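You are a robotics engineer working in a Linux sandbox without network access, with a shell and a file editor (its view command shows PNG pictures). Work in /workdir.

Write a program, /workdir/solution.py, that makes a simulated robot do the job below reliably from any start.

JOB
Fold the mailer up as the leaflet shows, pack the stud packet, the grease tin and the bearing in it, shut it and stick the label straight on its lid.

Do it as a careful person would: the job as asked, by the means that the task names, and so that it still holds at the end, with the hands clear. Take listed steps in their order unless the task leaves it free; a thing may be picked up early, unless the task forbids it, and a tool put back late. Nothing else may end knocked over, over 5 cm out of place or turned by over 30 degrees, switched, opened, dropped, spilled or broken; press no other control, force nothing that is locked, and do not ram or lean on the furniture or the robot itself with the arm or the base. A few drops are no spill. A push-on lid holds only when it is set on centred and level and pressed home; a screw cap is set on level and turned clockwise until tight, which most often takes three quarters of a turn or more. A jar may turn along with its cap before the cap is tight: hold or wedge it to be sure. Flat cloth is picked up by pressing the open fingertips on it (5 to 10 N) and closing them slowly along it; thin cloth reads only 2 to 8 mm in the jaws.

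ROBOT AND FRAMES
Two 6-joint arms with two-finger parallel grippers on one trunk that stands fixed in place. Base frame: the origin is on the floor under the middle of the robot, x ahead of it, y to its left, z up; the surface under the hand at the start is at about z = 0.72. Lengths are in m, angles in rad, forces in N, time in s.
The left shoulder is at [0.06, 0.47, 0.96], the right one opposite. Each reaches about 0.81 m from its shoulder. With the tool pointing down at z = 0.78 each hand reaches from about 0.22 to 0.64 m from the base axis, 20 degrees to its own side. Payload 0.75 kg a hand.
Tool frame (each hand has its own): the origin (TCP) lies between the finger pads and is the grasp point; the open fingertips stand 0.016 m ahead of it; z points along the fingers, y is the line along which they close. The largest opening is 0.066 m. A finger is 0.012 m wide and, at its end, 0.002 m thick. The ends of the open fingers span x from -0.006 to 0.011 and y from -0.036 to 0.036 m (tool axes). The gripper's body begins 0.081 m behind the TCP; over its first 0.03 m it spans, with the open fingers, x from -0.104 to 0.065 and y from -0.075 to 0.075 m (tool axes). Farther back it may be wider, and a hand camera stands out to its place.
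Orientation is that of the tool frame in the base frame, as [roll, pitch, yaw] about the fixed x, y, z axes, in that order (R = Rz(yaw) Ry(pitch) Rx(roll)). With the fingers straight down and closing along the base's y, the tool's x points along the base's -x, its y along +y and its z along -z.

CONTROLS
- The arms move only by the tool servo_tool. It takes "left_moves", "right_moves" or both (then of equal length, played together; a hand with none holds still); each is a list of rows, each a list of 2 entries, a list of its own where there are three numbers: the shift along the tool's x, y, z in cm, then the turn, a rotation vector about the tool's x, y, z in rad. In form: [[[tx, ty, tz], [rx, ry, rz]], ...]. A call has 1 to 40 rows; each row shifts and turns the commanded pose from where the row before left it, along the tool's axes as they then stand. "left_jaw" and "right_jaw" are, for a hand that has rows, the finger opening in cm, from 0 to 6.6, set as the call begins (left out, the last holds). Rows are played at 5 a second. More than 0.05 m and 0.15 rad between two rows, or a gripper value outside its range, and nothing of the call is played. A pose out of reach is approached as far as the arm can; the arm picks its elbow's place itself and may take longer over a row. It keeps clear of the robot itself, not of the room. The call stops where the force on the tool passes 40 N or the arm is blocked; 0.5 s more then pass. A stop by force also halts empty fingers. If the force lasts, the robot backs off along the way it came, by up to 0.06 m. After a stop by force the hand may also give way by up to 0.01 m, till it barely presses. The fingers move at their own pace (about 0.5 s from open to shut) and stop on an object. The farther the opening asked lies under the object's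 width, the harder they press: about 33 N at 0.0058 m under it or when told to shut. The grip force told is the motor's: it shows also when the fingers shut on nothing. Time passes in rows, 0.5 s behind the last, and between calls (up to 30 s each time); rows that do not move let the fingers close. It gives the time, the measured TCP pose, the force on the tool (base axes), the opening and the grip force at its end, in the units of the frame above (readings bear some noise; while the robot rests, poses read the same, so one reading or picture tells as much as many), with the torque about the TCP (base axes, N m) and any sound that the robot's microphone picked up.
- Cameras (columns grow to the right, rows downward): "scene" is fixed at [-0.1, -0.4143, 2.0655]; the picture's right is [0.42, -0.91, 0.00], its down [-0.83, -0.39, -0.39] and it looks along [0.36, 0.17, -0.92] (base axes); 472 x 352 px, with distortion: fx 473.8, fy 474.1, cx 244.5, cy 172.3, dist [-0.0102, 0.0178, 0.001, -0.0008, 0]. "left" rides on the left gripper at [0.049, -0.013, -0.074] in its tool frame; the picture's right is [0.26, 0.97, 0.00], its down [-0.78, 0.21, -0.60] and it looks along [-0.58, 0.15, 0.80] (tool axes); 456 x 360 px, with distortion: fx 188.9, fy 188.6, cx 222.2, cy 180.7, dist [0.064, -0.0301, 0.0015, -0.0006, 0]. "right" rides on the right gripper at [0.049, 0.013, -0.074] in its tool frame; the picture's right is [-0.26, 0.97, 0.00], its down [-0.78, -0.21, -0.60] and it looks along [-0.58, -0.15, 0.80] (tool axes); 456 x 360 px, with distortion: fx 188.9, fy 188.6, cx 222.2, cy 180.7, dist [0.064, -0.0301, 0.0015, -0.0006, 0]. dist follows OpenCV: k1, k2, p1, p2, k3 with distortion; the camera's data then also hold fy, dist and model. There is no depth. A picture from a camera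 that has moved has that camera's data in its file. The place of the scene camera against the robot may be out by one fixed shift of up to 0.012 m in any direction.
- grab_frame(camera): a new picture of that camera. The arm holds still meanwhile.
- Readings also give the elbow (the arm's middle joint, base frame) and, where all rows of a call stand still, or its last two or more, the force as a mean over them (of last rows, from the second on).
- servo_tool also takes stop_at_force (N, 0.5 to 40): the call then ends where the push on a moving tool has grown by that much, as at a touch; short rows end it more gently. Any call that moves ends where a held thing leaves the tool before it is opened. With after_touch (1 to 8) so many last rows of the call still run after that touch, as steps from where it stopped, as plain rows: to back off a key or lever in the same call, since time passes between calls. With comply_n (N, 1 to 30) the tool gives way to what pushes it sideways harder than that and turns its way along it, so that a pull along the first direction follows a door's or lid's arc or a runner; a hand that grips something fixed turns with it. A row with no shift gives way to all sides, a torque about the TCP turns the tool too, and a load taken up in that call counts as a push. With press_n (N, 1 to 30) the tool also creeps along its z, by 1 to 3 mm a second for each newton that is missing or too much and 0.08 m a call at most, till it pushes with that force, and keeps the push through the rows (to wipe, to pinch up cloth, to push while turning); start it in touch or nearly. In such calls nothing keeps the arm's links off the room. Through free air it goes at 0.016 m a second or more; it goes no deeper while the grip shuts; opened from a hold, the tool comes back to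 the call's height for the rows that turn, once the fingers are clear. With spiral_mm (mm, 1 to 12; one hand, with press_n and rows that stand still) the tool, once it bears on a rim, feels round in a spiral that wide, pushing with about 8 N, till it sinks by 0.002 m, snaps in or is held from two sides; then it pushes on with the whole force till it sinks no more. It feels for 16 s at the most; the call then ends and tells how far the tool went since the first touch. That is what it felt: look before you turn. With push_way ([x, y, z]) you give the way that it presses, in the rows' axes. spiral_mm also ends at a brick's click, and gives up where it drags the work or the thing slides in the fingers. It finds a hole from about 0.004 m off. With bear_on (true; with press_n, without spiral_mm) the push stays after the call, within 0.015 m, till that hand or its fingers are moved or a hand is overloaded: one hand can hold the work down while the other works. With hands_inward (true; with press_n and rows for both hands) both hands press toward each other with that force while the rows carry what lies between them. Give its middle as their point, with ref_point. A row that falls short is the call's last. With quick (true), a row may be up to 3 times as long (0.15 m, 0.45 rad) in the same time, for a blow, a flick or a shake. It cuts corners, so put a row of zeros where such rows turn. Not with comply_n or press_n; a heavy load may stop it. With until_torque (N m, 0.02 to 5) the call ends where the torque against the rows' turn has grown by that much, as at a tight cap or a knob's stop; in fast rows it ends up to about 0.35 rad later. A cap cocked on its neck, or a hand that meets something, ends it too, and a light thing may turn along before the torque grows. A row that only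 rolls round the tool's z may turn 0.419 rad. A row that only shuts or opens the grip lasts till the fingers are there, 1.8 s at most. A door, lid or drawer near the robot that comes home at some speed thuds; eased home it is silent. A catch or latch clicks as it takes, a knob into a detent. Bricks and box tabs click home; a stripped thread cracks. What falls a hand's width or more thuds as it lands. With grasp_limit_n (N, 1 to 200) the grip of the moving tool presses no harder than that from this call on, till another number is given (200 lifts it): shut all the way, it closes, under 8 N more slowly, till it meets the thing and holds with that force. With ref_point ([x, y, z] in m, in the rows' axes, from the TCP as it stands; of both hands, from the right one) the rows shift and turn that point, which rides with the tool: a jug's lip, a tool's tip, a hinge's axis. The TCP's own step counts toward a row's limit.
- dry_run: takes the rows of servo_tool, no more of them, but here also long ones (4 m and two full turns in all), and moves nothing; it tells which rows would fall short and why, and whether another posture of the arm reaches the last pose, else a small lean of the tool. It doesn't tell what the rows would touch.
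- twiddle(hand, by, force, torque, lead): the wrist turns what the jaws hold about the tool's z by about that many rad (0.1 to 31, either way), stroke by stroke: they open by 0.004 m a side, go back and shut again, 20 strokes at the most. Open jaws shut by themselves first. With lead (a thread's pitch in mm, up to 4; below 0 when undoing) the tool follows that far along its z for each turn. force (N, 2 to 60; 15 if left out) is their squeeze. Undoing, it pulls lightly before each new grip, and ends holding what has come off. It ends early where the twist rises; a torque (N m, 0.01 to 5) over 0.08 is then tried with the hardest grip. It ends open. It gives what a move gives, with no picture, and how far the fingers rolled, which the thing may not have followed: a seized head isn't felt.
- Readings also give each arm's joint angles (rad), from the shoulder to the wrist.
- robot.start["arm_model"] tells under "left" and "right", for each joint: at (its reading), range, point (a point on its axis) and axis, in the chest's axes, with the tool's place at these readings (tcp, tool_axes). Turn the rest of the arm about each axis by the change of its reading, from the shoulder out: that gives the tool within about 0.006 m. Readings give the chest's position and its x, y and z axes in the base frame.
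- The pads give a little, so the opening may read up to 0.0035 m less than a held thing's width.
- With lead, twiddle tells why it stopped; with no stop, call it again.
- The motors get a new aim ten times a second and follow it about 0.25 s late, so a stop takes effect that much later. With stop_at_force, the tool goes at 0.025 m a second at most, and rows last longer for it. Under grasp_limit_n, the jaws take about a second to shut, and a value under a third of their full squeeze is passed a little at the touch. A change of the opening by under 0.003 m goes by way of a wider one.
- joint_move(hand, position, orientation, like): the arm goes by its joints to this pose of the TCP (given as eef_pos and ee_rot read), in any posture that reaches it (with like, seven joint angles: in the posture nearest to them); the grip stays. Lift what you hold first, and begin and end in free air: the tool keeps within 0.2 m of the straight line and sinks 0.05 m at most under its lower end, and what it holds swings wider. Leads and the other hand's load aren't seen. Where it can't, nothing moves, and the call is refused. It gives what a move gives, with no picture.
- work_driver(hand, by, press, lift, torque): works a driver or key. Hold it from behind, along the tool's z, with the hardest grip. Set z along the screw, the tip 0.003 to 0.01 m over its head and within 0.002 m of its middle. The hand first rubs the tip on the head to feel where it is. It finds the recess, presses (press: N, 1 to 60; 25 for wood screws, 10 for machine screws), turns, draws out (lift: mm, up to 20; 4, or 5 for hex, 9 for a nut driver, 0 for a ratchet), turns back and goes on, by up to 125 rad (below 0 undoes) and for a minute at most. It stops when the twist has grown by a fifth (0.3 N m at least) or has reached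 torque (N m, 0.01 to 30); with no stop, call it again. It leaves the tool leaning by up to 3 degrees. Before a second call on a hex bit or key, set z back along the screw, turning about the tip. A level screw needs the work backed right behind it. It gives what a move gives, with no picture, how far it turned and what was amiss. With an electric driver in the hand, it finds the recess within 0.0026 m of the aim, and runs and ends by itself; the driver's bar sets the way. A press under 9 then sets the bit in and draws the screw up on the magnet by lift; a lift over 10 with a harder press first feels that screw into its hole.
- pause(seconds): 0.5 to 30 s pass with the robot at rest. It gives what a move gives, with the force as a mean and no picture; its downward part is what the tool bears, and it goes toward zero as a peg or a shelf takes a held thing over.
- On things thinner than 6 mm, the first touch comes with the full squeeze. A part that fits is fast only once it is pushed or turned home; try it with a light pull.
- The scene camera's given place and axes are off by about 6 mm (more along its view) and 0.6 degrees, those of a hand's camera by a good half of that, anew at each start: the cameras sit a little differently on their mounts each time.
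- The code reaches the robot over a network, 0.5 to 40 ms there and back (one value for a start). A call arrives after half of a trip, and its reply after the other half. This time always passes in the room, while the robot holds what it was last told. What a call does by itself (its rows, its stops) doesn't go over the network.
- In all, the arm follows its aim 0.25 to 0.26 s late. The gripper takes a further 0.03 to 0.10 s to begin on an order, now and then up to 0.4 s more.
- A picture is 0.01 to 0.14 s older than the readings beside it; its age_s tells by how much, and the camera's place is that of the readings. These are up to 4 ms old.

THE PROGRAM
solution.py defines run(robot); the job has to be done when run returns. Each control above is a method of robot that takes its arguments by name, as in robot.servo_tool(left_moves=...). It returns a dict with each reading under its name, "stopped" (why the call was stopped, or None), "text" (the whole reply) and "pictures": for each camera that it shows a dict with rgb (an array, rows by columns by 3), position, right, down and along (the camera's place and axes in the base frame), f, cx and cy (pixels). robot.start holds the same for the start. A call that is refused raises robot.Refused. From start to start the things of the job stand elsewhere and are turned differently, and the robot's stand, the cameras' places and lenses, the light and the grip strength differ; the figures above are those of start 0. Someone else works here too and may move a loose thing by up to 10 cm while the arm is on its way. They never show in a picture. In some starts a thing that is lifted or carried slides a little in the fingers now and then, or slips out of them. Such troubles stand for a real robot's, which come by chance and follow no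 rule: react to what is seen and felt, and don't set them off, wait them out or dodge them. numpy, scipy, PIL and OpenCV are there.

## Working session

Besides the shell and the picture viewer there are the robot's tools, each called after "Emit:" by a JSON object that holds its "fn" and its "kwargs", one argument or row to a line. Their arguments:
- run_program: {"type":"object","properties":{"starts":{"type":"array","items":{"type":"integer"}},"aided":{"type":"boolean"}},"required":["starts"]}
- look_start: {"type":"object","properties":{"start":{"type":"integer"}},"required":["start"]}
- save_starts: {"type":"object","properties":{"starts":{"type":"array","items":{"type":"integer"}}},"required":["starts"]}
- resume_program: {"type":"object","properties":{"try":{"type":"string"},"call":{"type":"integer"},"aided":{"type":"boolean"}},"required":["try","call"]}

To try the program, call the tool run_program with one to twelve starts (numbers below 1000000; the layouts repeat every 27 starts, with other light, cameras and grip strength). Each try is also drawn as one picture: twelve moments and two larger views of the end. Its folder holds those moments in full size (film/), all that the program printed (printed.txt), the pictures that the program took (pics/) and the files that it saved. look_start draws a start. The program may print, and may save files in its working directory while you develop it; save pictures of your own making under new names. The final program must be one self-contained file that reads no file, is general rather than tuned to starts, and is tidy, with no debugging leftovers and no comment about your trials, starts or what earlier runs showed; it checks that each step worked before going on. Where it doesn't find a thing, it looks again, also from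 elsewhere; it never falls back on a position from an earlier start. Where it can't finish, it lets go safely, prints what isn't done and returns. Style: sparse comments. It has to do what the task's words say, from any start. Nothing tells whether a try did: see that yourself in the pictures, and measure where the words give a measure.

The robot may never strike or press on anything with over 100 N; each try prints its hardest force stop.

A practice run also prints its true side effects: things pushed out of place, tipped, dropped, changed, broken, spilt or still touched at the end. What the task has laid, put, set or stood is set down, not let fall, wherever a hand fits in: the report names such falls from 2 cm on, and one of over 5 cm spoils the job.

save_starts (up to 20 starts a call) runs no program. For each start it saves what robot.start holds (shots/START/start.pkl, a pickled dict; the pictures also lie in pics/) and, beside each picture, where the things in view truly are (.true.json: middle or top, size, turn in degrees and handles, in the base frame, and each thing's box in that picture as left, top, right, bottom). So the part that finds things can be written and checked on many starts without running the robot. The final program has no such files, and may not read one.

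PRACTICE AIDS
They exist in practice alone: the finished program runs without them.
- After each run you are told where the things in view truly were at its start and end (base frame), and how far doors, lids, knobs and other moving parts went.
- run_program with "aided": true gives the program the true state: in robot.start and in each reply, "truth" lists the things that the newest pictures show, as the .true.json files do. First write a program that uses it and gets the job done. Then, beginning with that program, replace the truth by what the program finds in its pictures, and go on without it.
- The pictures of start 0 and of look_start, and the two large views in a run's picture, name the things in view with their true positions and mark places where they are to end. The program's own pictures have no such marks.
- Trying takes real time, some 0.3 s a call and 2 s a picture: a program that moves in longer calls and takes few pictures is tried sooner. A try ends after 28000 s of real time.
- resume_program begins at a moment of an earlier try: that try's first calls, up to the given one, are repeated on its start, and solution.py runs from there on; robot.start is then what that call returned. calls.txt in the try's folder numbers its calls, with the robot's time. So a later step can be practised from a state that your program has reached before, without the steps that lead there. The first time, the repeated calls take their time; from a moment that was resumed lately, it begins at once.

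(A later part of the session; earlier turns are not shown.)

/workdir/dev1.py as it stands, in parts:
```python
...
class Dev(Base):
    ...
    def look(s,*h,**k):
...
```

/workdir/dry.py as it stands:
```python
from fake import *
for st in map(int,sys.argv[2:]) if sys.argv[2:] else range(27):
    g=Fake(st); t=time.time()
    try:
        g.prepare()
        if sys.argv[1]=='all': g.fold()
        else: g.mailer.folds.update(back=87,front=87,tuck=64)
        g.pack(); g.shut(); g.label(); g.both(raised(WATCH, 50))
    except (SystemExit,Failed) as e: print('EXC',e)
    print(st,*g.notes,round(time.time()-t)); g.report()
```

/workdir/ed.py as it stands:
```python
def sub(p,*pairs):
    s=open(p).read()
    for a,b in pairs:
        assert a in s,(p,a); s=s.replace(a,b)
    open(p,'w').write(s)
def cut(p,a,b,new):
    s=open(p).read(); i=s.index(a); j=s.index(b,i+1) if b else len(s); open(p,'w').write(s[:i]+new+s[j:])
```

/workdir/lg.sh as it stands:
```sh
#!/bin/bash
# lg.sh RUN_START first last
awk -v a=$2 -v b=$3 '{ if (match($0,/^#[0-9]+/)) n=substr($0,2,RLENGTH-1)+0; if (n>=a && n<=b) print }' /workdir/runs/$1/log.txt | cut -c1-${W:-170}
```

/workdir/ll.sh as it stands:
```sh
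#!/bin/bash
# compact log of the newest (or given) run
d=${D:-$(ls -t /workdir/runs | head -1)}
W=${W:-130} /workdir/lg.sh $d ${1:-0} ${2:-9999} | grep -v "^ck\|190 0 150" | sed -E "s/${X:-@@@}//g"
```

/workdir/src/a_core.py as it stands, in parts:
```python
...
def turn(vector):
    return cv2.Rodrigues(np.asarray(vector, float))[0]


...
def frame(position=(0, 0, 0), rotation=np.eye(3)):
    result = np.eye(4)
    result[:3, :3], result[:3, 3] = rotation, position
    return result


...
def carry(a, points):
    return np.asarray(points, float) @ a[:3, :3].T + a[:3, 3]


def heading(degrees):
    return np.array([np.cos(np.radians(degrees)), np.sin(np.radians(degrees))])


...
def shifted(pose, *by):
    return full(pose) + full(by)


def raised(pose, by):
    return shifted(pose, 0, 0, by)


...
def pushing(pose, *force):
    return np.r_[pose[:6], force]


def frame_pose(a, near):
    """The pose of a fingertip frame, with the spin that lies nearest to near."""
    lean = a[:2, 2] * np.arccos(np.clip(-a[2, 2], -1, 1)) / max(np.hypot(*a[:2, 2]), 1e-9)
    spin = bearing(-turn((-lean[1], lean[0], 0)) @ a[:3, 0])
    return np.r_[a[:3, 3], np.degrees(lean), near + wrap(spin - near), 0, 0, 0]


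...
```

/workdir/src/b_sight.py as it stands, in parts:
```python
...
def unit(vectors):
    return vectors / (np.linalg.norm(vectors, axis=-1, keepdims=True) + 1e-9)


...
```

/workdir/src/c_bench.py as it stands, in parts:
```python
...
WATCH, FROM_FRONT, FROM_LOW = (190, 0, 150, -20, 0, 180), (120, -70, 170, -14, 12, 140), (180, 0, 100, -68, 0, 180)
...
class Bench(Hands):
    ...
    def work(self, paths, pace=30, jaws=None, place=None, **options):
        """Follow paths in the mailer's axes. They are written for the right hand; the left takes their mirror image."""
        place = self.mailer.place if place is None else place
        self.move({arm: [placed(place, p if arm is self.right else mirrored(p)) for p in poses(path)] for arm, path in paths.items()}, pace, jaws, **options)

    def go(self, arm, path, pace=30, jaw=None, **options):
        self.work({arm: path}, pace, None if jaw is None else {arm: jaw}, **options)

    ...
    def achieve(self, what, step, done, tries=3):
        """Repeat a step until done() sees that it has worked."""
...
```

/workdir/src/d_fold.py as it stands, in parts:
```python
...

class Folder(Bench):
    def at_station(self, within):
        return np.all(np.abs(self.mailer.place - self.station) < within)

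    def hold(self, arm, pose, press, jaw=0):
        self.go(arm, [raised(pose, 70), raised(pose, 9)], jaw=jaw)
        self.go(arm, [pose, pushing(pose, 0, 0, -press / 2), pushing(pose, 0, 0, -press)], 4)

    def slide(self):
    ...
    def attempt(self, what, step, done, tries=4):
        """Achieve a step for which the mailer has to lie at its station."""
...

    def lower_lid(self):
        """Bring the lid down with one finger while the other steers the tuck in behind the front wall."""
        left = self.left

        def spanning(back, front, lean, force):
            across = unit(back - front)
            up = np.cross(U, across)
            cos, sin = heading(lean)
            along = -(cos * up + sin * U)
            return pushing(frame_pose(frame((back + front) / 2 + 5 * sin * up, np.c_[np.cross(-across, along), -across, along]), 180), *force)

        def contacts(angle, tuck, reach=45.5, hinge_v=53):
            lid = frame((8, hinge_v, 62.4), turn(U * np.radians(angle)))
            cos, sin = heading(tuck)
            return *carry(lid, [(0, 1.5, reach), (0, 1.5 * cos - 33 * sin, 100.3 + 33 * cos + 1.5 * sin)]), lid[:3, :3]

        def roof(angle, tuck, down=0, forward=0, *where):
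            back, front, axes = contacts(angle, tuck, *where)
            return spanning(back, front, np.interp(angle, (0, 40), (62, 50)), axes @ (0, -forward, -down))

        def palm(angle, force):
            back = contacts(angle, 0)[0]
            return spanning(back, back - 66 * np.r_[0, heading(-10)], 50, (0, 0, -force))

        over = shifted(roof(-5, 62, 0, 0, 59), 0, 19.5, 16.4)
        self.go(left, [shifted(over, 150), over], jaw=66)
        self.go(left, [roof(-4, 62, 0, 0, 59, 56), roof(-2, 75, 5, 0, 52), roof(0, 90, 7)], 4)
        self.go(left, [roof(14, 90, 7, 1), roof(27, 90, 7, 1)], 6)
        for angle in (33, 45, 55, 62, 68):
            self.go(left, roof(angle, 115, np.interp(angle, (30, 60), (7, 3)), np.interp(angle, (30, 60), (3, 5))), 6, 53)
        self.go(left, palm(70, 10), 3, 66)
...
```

```bash
cd /workdir
python3 - <<'P'
from ed import *
p='src/d_fold.py'
sub(p,("class Folder(Bench):",'''def spanning(back, front, lean, force):
    """The pose in which the fingers, coming from the side, touch these two points."""
    across = unit(back - front)
    up = np.cross(U, across)
    cos, sin = heading(lean)
    along = -(cos * up + sin * U)
    return pushing(frame_pose(frame((back + front) / 2 + 5 * sin * up, np.c_[np.cross(-across, along), -across, along]), 180), *force)


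def lid_frame(angle):
    return frame((8, 53, 62.4), turn(U * np.radians(angle)))


def roof(angle, tuck, on_lid, on_tuck, down=0, forward=0):
    """One finger on the lid and one on the tuck, each so far from its hinge, with the push in the lid's axes."""
    cos, sin = heading(tuck)
    contacts = carry(lid_frame(angle), [(0, 1.5, on_lid), (0, 1.5 * cos - on_tuck * sin, 100.3 + on_tuck * cos + 1.5 * sin)])
    return spanning(*contacts, np.interp(angle, (0, 40), (62, 50)), lid_frame(angle)[:3, :3] @ (0, -forward, -down))


def palm(angle, force):
    back = carry(lid_frame(angle), (0, 1.5, 45.5))
    return spanning(back, back - 66 * np.r_[0, heading(-10)], 50, (0, 0, -force))


class Folder(Bench):'''))
cut(p,'    def lower_lid',None,'''    def crease_lid(self):
        """Bend the lid well forward by its ridge and let it spring back."""
        stages = (-4, 62, 0, 0), (0, 78, 6, 0), (15, 78, 7, 2), (30, 72, 5, 3), (50, 66, 2, 4), (70, 62, 0, 4), (50, 62, 0, 2), (25, 62, 0, 0)
        path = [roof(angle, tuck, 84, 16, *push) for angle, tuck, *push in stages]
        self.go(self.left, [shifted(path[0], 150, 24, 14), shifted(path[0], 0, 24, 14)], jaw=29)
        for pose in path:
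            self.go(self.left, pose, 6)
        self.go(self.left, [shifted(path[-1], 0, 12, 22), shifted(path[-1], 150, 12, 22)])
        self.mailer.folds["lid"] = 32

    def lower_lid(self):
        """Bring the lid down with one finger while the other steers the tuck in behind the front wall."""
        left, folds = self.left, self.mailer.folds
        start = folds["lid"] + folds["back"] - 92
        if start < 58:
            touch = roof(start, 62, 59, 33)
            self.go(left, [shifted(touch, 150, 8, 24), shifted(touch, 0, 8, 24)], jaw=66)
            self.go(left, [touch, roof(start + 3, 75, 52, 33, 3), roof(start + 6, 90, 45.5, 33, 5)], 4)
            for angle in np.linspace(min(start + 10, 55), 68, 5):
                self.go(left, roof(angle, 115, 45.5, 33, np.interp(angle, (40, 60), (6, 3)), np.interp(angle, (40, 60), (0, 4))), 6, 53)
        else:
            self.go(left, [shifted(palm(70, 0), 130, 0, 60), raised(palm(70, 0), 30)], jaw=66)
        for angle, force in ((70, 10), (80, 12), (90, 15), (90, 25)):
            self.go(left, palm(angle, force), 3, 66)
        self.go(left, [palm(90, 0), raised(palm(90, 0), 20)], 3)
        self.go(left, shifted(palm(90, 0), 130, 0, 80))
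        folds.update({"lid": 91, "tuck": 88, ("wing", -1): 90, ("wing", 1): 90})

    def shut(self):
        def lid_beyond(angle):
            return self.look("lid", views=[FROM_LOW]) and self.mailer.folds["lid"] > angle

        self.attempt("the lid isn't creased", self.crease_lid, lambda: lid_beyond(20))
        self.achieve("the lid doesn't stay shut", self.lower_lid, lambda: lid_beyond(85), 4)
''')
P
python3 dry.py no 7
```

```text
7 bel(0 -141) >(380 -140) stl(0 -50) >(315 -137) grl(0 -135) >(250 -133) grl(-15 -123) bel(-15 -120) stl(-8 -147) 7
time 365.0 calls 161 pics 44
```

Emit:
{"fn": "resume_program", "kwargs": {
  "try": "063_start7",
  "call": 513,
  "aided": true
}}

```text
start 7: the program ran to its end; ended at 1122 s after 102 calls; force stops 0; side effects: none; picture: runs/069_start7/film.png
truly, at the start (base frame, m): mailer middle [0.261, -0.042, 0.721], turned -78.0 degrees; stud packet middle [0.451, 0.242, 0.728], turned 135.0 degrees; mailer inside top [0.265, -0.041, 0.723], turned -78.0 degrees; grease tin middle [0.336, 0.195, 0.728], turned -89.0 degrees; bearing middle [0.57, 0.168, 0.728], turned -55.0 degrees; label middle [0.351, -0.337, 0.795], turned -102.0 degrees; mailer right outer wall middle [0.286, -0.158, 0.721], turned to -0.0 degrees (shut 90.0, open 0.0); mailer right back ear middle [0.362, -0.13, 0.721], turned to 0.0 degrees (shut 90.0, open 0.0); mailer right wall top middle [0.293, -0.192, 0.721], turned to -0.0 degrees (shut 90.0, open 0.0); mailer right inner wall middle [0.3, -0.224, 0.721], turned to -0.0 degrees (shut 90.0, open 0.0); mailer left lid wing middle [0.399, 0.089, 0.721], turned to 0.0 degrees (shut 90.0, open 0.0); mailer left back ear middle [0.317, 0.08, 0.721], turned to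 0.0 degrees (shut 90.0, open 0.0); mailer back wall middle [0.341, -0.025, 0.721], turned to -0.0 degrees (shut 90.0, open 0.0); mailer left inner wall middle [0.222, 0.14, 0.721], turned to -0.0 degrees (shut 90.0, open 0.0); mailer right front ear middle [0.205, -0.164, 0.721], turned to -0.0 degrees (shut 90.0, open 0.0); mailer right lid wing middle [0.441, -0.105, 0.721], turned to 0.0 degrees (shut 90.0, open 0.0)
truly, at the end (base frame, m): mailer middle [0.429, 0.046, 0.721], turned -102.0 degrees; stud packet middle [0.429, 0.074, 0.731], turned -10.0 degrees; bearing middle [0.398, 0.029, 0.731], turned -116.0 degrees; label middle [0.351, -0.337, 0.795], turned -102.0 degrees; mailer left lid wing middle [0.442, 0.121, 0.793], turned to 94.5 degrees (shut 90.0, open 0.0); mailer left wall top middle [0.448, 0.13, 0.783], turned to 79.2 degrees (shut 90.0, open 0.0); mailer right wall top middle [0.411, -0.037, 0.783], turned to 81.7 degrees (shut 90.0, open 0.0); mailer right lid wing middle [0.409, -0.027, 0.793], turned to 93.4 degrees (shut 90.0, open 0.0); mailer left front ear middle [0.416, 0.137, 0.753], turned to 89.4 degrees (shut 90.0, open 0.0); mailer left outer wall middle [0.448, 0.133, 0.752], turned to 89.6 degrees (shut 90.0, open 0.0); mailer left inner wall middle [0.447, 0.126, 0.754], turned to 100.0 degrees (shut 90.0, open 0.0); mailer right front ear middle [0.379, -0.03, 0.753], turned to 89.4 degrees (shut 90.0, open 0.0); mailer right outer wall middle [0.41, -0.04, 0.752], turned to 89.6 degrees (shut 90.0, open 0.0); mailer right inner wall middle [0.412, -0.033, 0.754], turned to 97.6 degrees (shut 90.0, open 0.0); mailer tuck flap middle [0.372, 0.059, 0.844], turned to 24.2 degrees (shut 90.0, open 0.0); mailer lid middle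 [0.438, 0.044, 0.811], turned to 54.0 degrees (shut 90.0, open 0.0)
truly, parts that move: mailer right outer wall turns from 90 (shut) to 0 (open) degrees: -0 at the start, -0 to 89.6 on the way, 89.6 at the end; mailer right back ear turns from 90 (shut) to 0 (open) degrees: 0 at the start, 0 to 89.5 on the way, 89.5 at the end; mailer right wall top turns from 90 (shut) to 0 (open) degrees: -0 at the start, -0 to 81.9 on the way, 81.7 at the end; mailer right inner wall turns from 90 (shut) to 0 (open) degrees: -0 at the start, -0 to 97.6 on the way, 97.6 at the end; mailer left lid wing turns from 90 (shut) to 0 (open) degrees: 0 at the start, 0 to 94.7 on the way, 94.5 at the end; mailer left back ear turns from 90 (shut) to 0 (open) degrees: 0 at the start, 0 to 89.5 on the way, 89.5 at the end; mailer back wall turns from 90 (shut) to 0 (open) degrees: -0 at the start, -0 to 91.3 on the way, 91.3 at the end; mailer left inner wall turns from 90 (shut) to 0 (open) degrees: -0 at the start, -0 to 100 on the way, 100 at the end
```

```bash
cd /workdir && X='(gr|be|st)\([^)]*\) ' ./ll.sh | head -40
```

```text
#514 L(-8 82 175) e(3 -2 2) F(-3 -7 2) o29 M(0 0 0) bw=83 lbe=89 llw=95 lwt=80 riw=97 rlw=94 row=90 rwt=82 tf=61 gr(410 24 11 -144
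#515 L(-8 58 161) e(0 3 1) F(3 7 -2) o29 M(0 0 0) liw=99 low=90 l=3 
#516 L(-8 50 160) e(-1 0 -3) F(2 6 1) o29 M(0 -1 0) bw=86 l=8 tf=73 
#517 L(-8 24 155) e(0 -1 -3) F(4 5 2) o29 M(0 -1 0) bw=91 l=15 tf=79 
#518 L(-8 1 145) e(-1 1 -1) F(3 6 1) o29 M(0 -1 0) fw=87 l=26 
#519 L(-8 -24 123) e(-1 1 1) F(3 5 0) o29 M(0 -1 0) lfe=89 l=46 tf=73 
#520 L(-8 -40 94) e(0 -2 0) F(0 1 4) o29 M(0 -1 0) l=69 tf=64 
#521 L(-8 -24 124) e(0 -3 0) F(-2 -3 2) o29 M(0 -1 0) l=48 tf=62 
#522 L(-8 9 151) e(0 0 4) F(-2 -5 1) o29 M(0 -1 0) l=34 
#523 L(-158 21 173) e(-1 2 1) F(1 4 -2) o29 M(0 -1 0) rbe=90 rfe=89 
#524 L(-180 0 100) e(0 0 2) F(-2 -2 2) R(180 0 100) e(-2 -2 0) F(0 0 1) M(0 -1 0) 
#525 L(-180 0 100) e(1 1 2) F(0 -3 1) R(180 0 100) e(-2 -2 0) F(-1 1 2) M(0 -1 0) 
look#531 t1004 (0.96) (380 52 -89) e(0 0 1) bw 92? l 34? rfe 89/73 rwt 82/65 lfe 89/81 lwt 79/71
#532 L(-8 3 156) e(0 -1 3) F(-2 -4 1) M(0 0 -1) 
#533 L(-8 -5 113) e(-3 4 -1) F(4 4 -1) M(0 9 -4) l=49 tf=70 
#534 L(-8 -3 104) e(-4 3 -2) F(3 3 -1) o53 M(2 21 -8) l=58 tf=72 
#535 L(-8 -7 98) e(-3 3 -2) F(2 4 -1) o53 M(2 22 -8) l=62 
#536 L(-8 -11 92) e(-3 3 -1) F(2 3 0) o53 M(2 22 -8) l=66 
#537 L(-8 -13 85) e(-3 2 -1) F(2 3 0) o53 M(2 22 -7) l=70 tf=70 
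#538 L(-8 -15 78) e(-3 1 -2) F(2 1 3) o53 M(2 22 -7) l=75 
#539 L(-8 -21 89) e(-4 -3 -8) F(-2 -4 5) M(2 22 -7) l=82 tf=58 
#540 L(-8 -23 81) e(-3 0 -3) F(2 3 9) M(2 22 -7) l=85 tf=43 
#541 L(-8 -24 73) e(-2 0 2) F(-1 0 17) M(2 22 -7) l=86 tf=26 
#542 L(-8 -24 73) e(-3 0 0) F(-2 -1 24) M(2 22 -7) l=88 tf=4 
#543 L(-8 -24 93) e(-1 0 0) F(1 3 -2) M(2 22 -7) l=72 tf=28 
#544 L(-138 -24 153) e(0 2 4) F(1 3 -1) M(0 21 -7) tf=30 
#545 L(-180 0 100) e(0 0 1) F(0 -4 3) R(180 0 100) e(-2 -2 0) F(-1 0 2) M(0 21 -7) 
#546 L(-180 0 100) e(0 0 1) F(0 -3 3) R(180 0 100) e(-2 -2 -1) F(0 1 1) M(0 21 -7) 
look#552 t1034 (0.88) (402 51 -96) e(1 0 0) l 51 tf 30/105 rfe 89/72 rwt 82/65 lfe 89/81 lwt 79/71
#553 L(-8 -14 137) e(2 -3 2) F(-3 -4 1) M(0 -1 0) 
#554 L(-8 -17 95) e(-4 5 0) F(2 4 -2) M(0 0 -1) l=72 tf=33 
#555 L(-8 -10 93) e(-2 -1 -4) F(2 3 -2) o53 M(0 8 -2) l=77 
#556 L(-8 -12 89) e(-3 -1 -4) F(1 5 -2) o53 M(0 8 -2) l=80 
#557 L(-8 -13 85) e(-2 -1 -4) F(2 5 -2) o53 M(0 8 -2) l=83 
#558 L(-8 -14 81) e(-2 -1 -3) F(2 3 -1) o53 M(0 8 -2) l=85 
#559 L(-8 -15 78) e(2 -1 2) F(2 2 2) o53 M(0 8 -2) tf=31 
#560 L(-8 -21 89) e(-4 -4 -10) F(-3 -5 4) M(0 8 -2) l=83 tf=35 
#561 L(-8 -23 81) e(-2 -1 -5) F(0 0 10) M(0 8 -2) l=86 tf=30 
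#562 L(-8 -24 73) e(-1 1 1) F(0 2 16) M(0 8 -2) fw=85 tf=15 
#563 L(-8 -24 73) e(-2 0 0) F(-1 -2 26) M(0 8 -2) l=88 tf=4 
```

```bash
cd /workdir && python3 - <<'P'
from ed import *
p='src/d_fold.py'
cut(p,'def roof(','def palm','''def roof(angle, tuck, opening, reach, down=0, forward=0):
    """One finger on the lid and one so far out on the tuck, with the push in the lid's axes."""
    cos, sin = heading(tuck)
    v, z = 1.5 * cos - reach * sin, 100.3 + reach * cos + 1.5 * sin
    contacts = carry(lid_frame(angle), [(0, 1.5, z - np.sqrt(opening ** 2 - (1.5 - v) ** 2)), (0, v, z)])
    return spanning(*contacts, np.interp(angle, (0, 40), (62, 50)), lid_frame(angle)[:3, :3] @ (0, -forward, -down))


''')
cut(p,'    def crease_lid',None,'''    def crease_lid(self):
        """Bend the lid forward by its ridge and let it spring back."""
        stages = (-4, 62, 0, 0), (0, 78, 6, 0), (15, 78, 7, 2), (30, 72, 5, 3), (42, 68, 3, 4), (28, 62, 0, 2), (8, 62, 0, 0)
        path = [roof(angle, tuck, 29, 16, *push) for angle, tuck, *push in stages]
        self.go(self.left, [shifted(path[0], 150, 24, 14), shifted(path[0], 0, 24, 14)], jaw=29)
        self.go(self.left, path[:5], 6)
        self.go(self.left, path[5:], 8)
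        self.go(self.left, [shifted(path[-1], 0, 20, 18), shifted(path[-1], 150, 20, 18)])
        self.mailer.folds["lid"] = 15

    def lower_lid(self):
        """Bring the lid down with one finger while the other steers the tuck in. The right hand backs the mailer."""
        (left, right), folds = self.arms, self.mailer.folds
        stop = (0, 59, 4, -40, -30, 180)
        start, tuck = min(folds["lid"] + folds["back"] - 92, 50), min(folds["tuck"], 75)
        touch = roof(start, tuck, 66, 33)
        self.work({left: [shifted(touch, 150, 14, 22), shifted(touch, 0, 14, 22)], right: [shifted(stop, 170, 40, 80), shifted(stop, 0, 18, 14)]},
                  jaws={left: 66, right: 0})
        self.go(right, [raised(stop, 4), stop, pushing(stop, 0, 0, -10)], 4)
        self.go(left, [touch, roof(start + 2, 76, 66, 33, 3), roof(start + 5, 90, 66, 33, 5)], 4)
        for angle in np.linspace(min(start + 10, 55), 68, 5):
            self.go(left, roof(angle, 115, 53, 33, np.interp(angle, (30, 60), (8, 3)), np.interp(angle, (30, 60), (2, 4))), 6, 53)
        for angle, force in ((70, 10), (80, 12), (90, 15), (90, 25)):
            self.go(left, palm(angle, force), 3, 66)
            if left.pose()[2] > left.aim[2] + 8:
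                break
        self.go(left, [palm(angle, 0), raised(palm(angle, 0), 20)], 3)
        self.work({left: [raised(palm(angle, 0), 30), shifted(palm(angle, 0), 130, 0, 80)], right: [shifted(stop, 0, 18, 18), shifted(stop, 170, 40, 80)]})
        folds.update({"lid": 91, "tuck": 88, ("wing", -1): 90, ("wing", 1): 90})

    def shut(self):
        def lid_beyond(angle):
            return self.look("lid", "tuck", views=[FROM_LOW]) and self.mailer.folds["lid"] + self.mailer.folds["back"] - 90 > angle

        self.attempt("the lid isn't creased", self.crease_lid, lambda: lid_beyond(6))
        self.achieve("the lid doesn't stay shut", self.lower_lid, lambda: lid_beyond(85), 4)
''')
P
python3 dry.py no 7
```

```text
FAIL shut/lower_lid the right hand can't reach [479. -48.  65. -30.  40.  90.]
EXC 
7 bel(0 -141) >(380 -140) stl(0 -50) >(315 -137) grl(0 -135) >(250 -133) grl(-15 -123) bel(-15 -120) stl(-8 -147) 7
time 251.1 calls 102 pics 40a_core.Failed: the right hand can't reach [479. -48.  65. -30.  40.  90.]
```

Emit:
{"fn": "resume_program", "kwargs": {
  "try": "063_start7",
  "call": 513,
  "aided": true
}}

```text
start 7: the program ran to its end; ended at 1076 s after 76 calls; force stops 0; side effects: none; picture: runs/070_start7/film.png
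truly, at the start (base frame, m): mailer middle [0.261, -0.042, 0.721], turned -78.0 degrees; stud packet middle [0.451, 0.242, 0.728], turned 135.0 degrees; mailer inside top [0.265, -0.041, 0.723], turned -78.0 degrees; grease tin middle [0.336, 0.195, 0.728], turned -89.0 degrees; bearing middle [0.57, 0.168, 0.728], turned -55.0 degrees; label middle [0.351, -0.337, 0.795], turned -102.0 degrees; mailer right outer wall middle [0.286, -0.158, 0.721], turned to -0.0 degrees (shut 90.0, open 0.0); mailer right back ear middle [0.362, -0.13, 0.721], turned to 0.0 degrees (shut 90.0, open 0.0); mailer right wall top middle [0.293, -0.192, 0.721], turned to -0.0 degrees (shut 90.0, open 0.0); mailer right inner wall middle [0.3, -0.224, 0.721], turned to -0.0 degrees (shut 90.0, open 0.0); mailer left lid wing middle [0.399, 0.089, 0.721], turned to 0.0 degrees (shut 90.0, open 0.0); mailer left back ear middle [0.317, 0.08, 0.721], turned to 0.0 degrees (shut 90.0, open 0.0); mailer back wall middle [0.341, -0.025, 0.721], turned to -0.0 degrees (shut 90.0, open 0.0); mailer left inner wall middle [0.222, 0.14, 0.721], turned to -0.0 degrees (shut 90.0, open 0.0); mailer right front ear middle [0.205, -0.164, 0.721], turned to -0.0 degrees (shut 90.0, open 0.0); mailer right lid wing middle [0.441, -0.105, 0.721], turned to 0.0 degrees (shut 90.0, open 0.0)
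truly, at the end (base frame, m): mailer middle [0.379, 0.05, 0.721], turned -89.0 degrees; stud packet middle [0.376, 0.077, 0.731], turned 3.0 degrees; mailer inside top [0.383, 0.05, 0.723], turned -89.0 degrees; grease tin middle [0.407, 0.025, 0.731], turned -143.0 degrees; bearing middle [0.357, 0.027, 0.731], turned -103.0 degrees; label middle [0.351, -0.337, 0.795], turned -102.0 degrees; mailer left lid wing middle [0.391, 0.125, 0.823], turned to 94.6 degrees (shut 90.0, open 0.0); mailer right lid wing middle [0.394, -0.026, 0.823], turned to 93.6 degrees (shut 90.0, open 0.0); mailer left wall top middle [0.377, 0.135, 0.783], turned to 79.4 degrees (shut 90.0, open 0.0); mailer right wall top middle [0.38, -0.036, 0.783], turned to 81.7 degrees (shut 90.0, open 0.0); mailer left outer wall middle [0.377, 0.138, 0.752], turned to 89.6 degrees (shut 90.0, open 0.0); mailer right outer wall middle [0.38, -0.039, 0.752], turned to 89.6 degrees (shut 90.0, open 0.0); mailer left inner wall middle [0.377, 0.131, 0.754], turned to 99.8 degrees (shut 90.0, open 0.0); mailer right inner wall middle [0.38, -0.032, 0.754], turned to 97.6 degrees (shut 90.0, open 0.0); mailer left front ear middle [0.347, 0.134, 0.752], turned to 89.4 degrees (shut 90.0, open 0.0); mailer right front ear middle [0.35, -0.036, 0.752], turned to 89.4 degrees (shut 90.0, open 0.0)
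truly, parts that move: mailer right outer wall turns from 90 (shut) to 0 (open) degrees: -0 at the start, -0 to 89.6 on the way, 89.6 at the end; mailer right back ear turns from 90 (shut) to 0 (open) degrees: 0 at the start, 0 to 89.5 on the way, 89.5 at the end; mailer right wall top turns from 90 (shut) to 0 (open) degrees: -0 at the start, -0 to 81.9 on the way, 81.7 at the end; mailer right inner wall turns from 90 (shut) to 0 (open) degrees: -0 at the start, -0 to 97.6 on the way, 97.6 at the end; mailer left lid wing turns from 90 (shut) to 0 (open) degrees: 0 at the start, 0 to 94.7 on the way, 94.6 at the end; mailer left back ear turns from 90 (shut) to 0 (open) degrees: 0 at the start, 0 to 89.5 on the way, 89.5 at the end; mailer back wall turns from 90 (shut) to 0 (open) degrees: -0 at the start, -0 to 91.3 on the way, 91.3 at the end; mailer left inner wall turns from 90 (shut) to 0 (open) degrees: -0 at the start, -0 to 99.8 on the way, 99.8 at the end
```

```bash
cd /workdir && X='(gr|be|st)\([^)]*\) ' ./ll.sh | grep -v "180 0 100" | head -24
```

```text
#514 L(-8 82 175) e(3 -3 3) F(-3 -7 2) o29 M(0 0 0) bw=83 lbe=89 llw=95 lwt=80 riw=97 rlw=94 row=90 rwt=82 tf=61 gr(410 24 11 -144
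#515 L(-8 -15 133) e(-1 1 0) F(3 4 1) o29 M(0 -1 0) bw=91 fw=87 lfe=89 liw=100 low=90 l=38 tf=77 
#516 L(-8 37 160) e(0 1 3) F(-2 -5 2) o29 M(-1 -3 1) l=17 tf=62 
#517 L(-158 57 178) e(0 3 1) F(1 6 -3) o29 M(-1 -3 1) rbe=90 rfe=89 
look#525 t998 (0.96) (378 52 -89) e(0 0 0) bw 91? l 18? tf 62? rfe 89/73 rwt 82/65 lfe 89/81 lwt 79/72
RECOVER#525 Failed("the right hand can't reach [470. -43.  56. -31.  39.  91.]") ['lower_lid:421', 'plan:282']
#526 L(-190 8 150) e(1 2 5) F(0 0 -2) M(0 0 0) 
#527 R(190 -3 150) e(-4 0 2) F(3 -2 0) M(0 0 0) 
#528 L(-207 8 197) e(1 1 5) F(0 0 -3) M(0 0 0) 
#529 L(-207 8 240) e(0 2 5) F(-1 0 -2) M(0 0 0) 
#530 M(0 0 0) 
#531 R(207 -3 197) e(-3 -1 2) F(-1 1 -3) M(0 0 0) 
#532 R(207 -3 240) e(-3 0 2) F(-1 0 -3) M(0 0 0) 
#533 M(0 0 0) 
look#541 t1017 (0.95) (378 52 -88) e(0 0 1) l 17 tf 62 rfe 89/71 rwt 82/64 lfe 89/79
RECOVER#541 Failed("the right hand can't reach [470. -42.  56. -31.  39.  92.]") ['lower_lid:421', 'plan:282']
#543 R(190 -1 150) e(0 1 2) F(2 -3 1) M(0 0 -1) 
#544 L(-207 1 197) e(-1 0 0) F(0 0 -2) M(0 0 -1) 
#545 L(-207 1 240) e(-1 0 1) F(1 -1 -3) M(0 0 -1) 
#546 M(0 0 -1) 
#547 R(207 -1 197) e(-1 0 1) F(-1 1 -3) M(0 0 -1) 
#548 R(207 -1 240) e(0 0 1) F(0 0 -2) M(0 0 -1) 
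#549 M(0 0 -1) 
look#557 t1037 (0.95) (378 52 -88) e(0 -1 1) l 17? tf 63? rfe 89/69 rwt 82/65 lfe 89/77 llw 95/86
```

```bash
cd /workdir && wc -l src/*.py && cat build.sh full.sh mk.sh outs.sh ll.sh lg.sh
```

```text
  329 src/a_core.py
  326 src/b_sight.py
  173 src/c_bench.py
  440 src/d_fold.py
  217 src/e_pack.py
   90 src/f_label.py
   34 src/g_job.py
 1609 total
#!/bin/bash
cd /workdir && python3 - <<'P'
import glob,re
parts=[re.sub(r'^from \w_\w+ import \*\n','',open(f).read()).strip('\n') for f in sorted(glob.glob('src/[a-z]_*.py'))]
open('solution.py','w').write('\n\n\n'.join(parts)+'\n')
P
wc -l solution.py
#!/bin/bash
/workdir/mk.sh "g.prepare(); g.fold(); g.pack(); g.shut(); g.label(); g.look(); g.say('DONE')"
#!/bin/bash
printf "import sys; sys.path.insert(0,'/workdir')\nfrom dev1 import *\n@guarded\ndef run(g):\n    $1\n" > /workdir/solution.py
#!/bin/bash
# outs.sh [starts...]: out.txt of the newest run
n=${R:-$(ls /workdir/runs | tail -1 | cut -d_ -f1)}
for d in $([ -z "$1" ] && ls -dv /workdir/runs/${n}_* || for s in "$@"; do echo /workdir/runs/${n}_start$s; done); do echo "== $(basename $d)"; grep -E "${G:-.}" $d/out.txt | tail -${N:-99} | cut -c1-${W:-200}; done
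#!/bin/bash
# compact log of the newest (or given) run
d=${D:-$(ls -t /workdir/runs | head -1)}
W=${W:-130} /workdir/lg.sh $d ${1:-0} ${2:-9999} | grep -v "^ck\|190 0 150" | sed -E "s/${X:-@@@}//g"
#!/bin/bash
# lg.sh RUN_START first last
awk -v a=$2 -v b=$3 '{ if (match($0,/^#[0-9]+/)) n=substr($0,2,RLENGTH-1)+0; if (n>=a && n<=b) print }' /workdir/runs/$1/log.txt | cut -c1-${W:-170}
```

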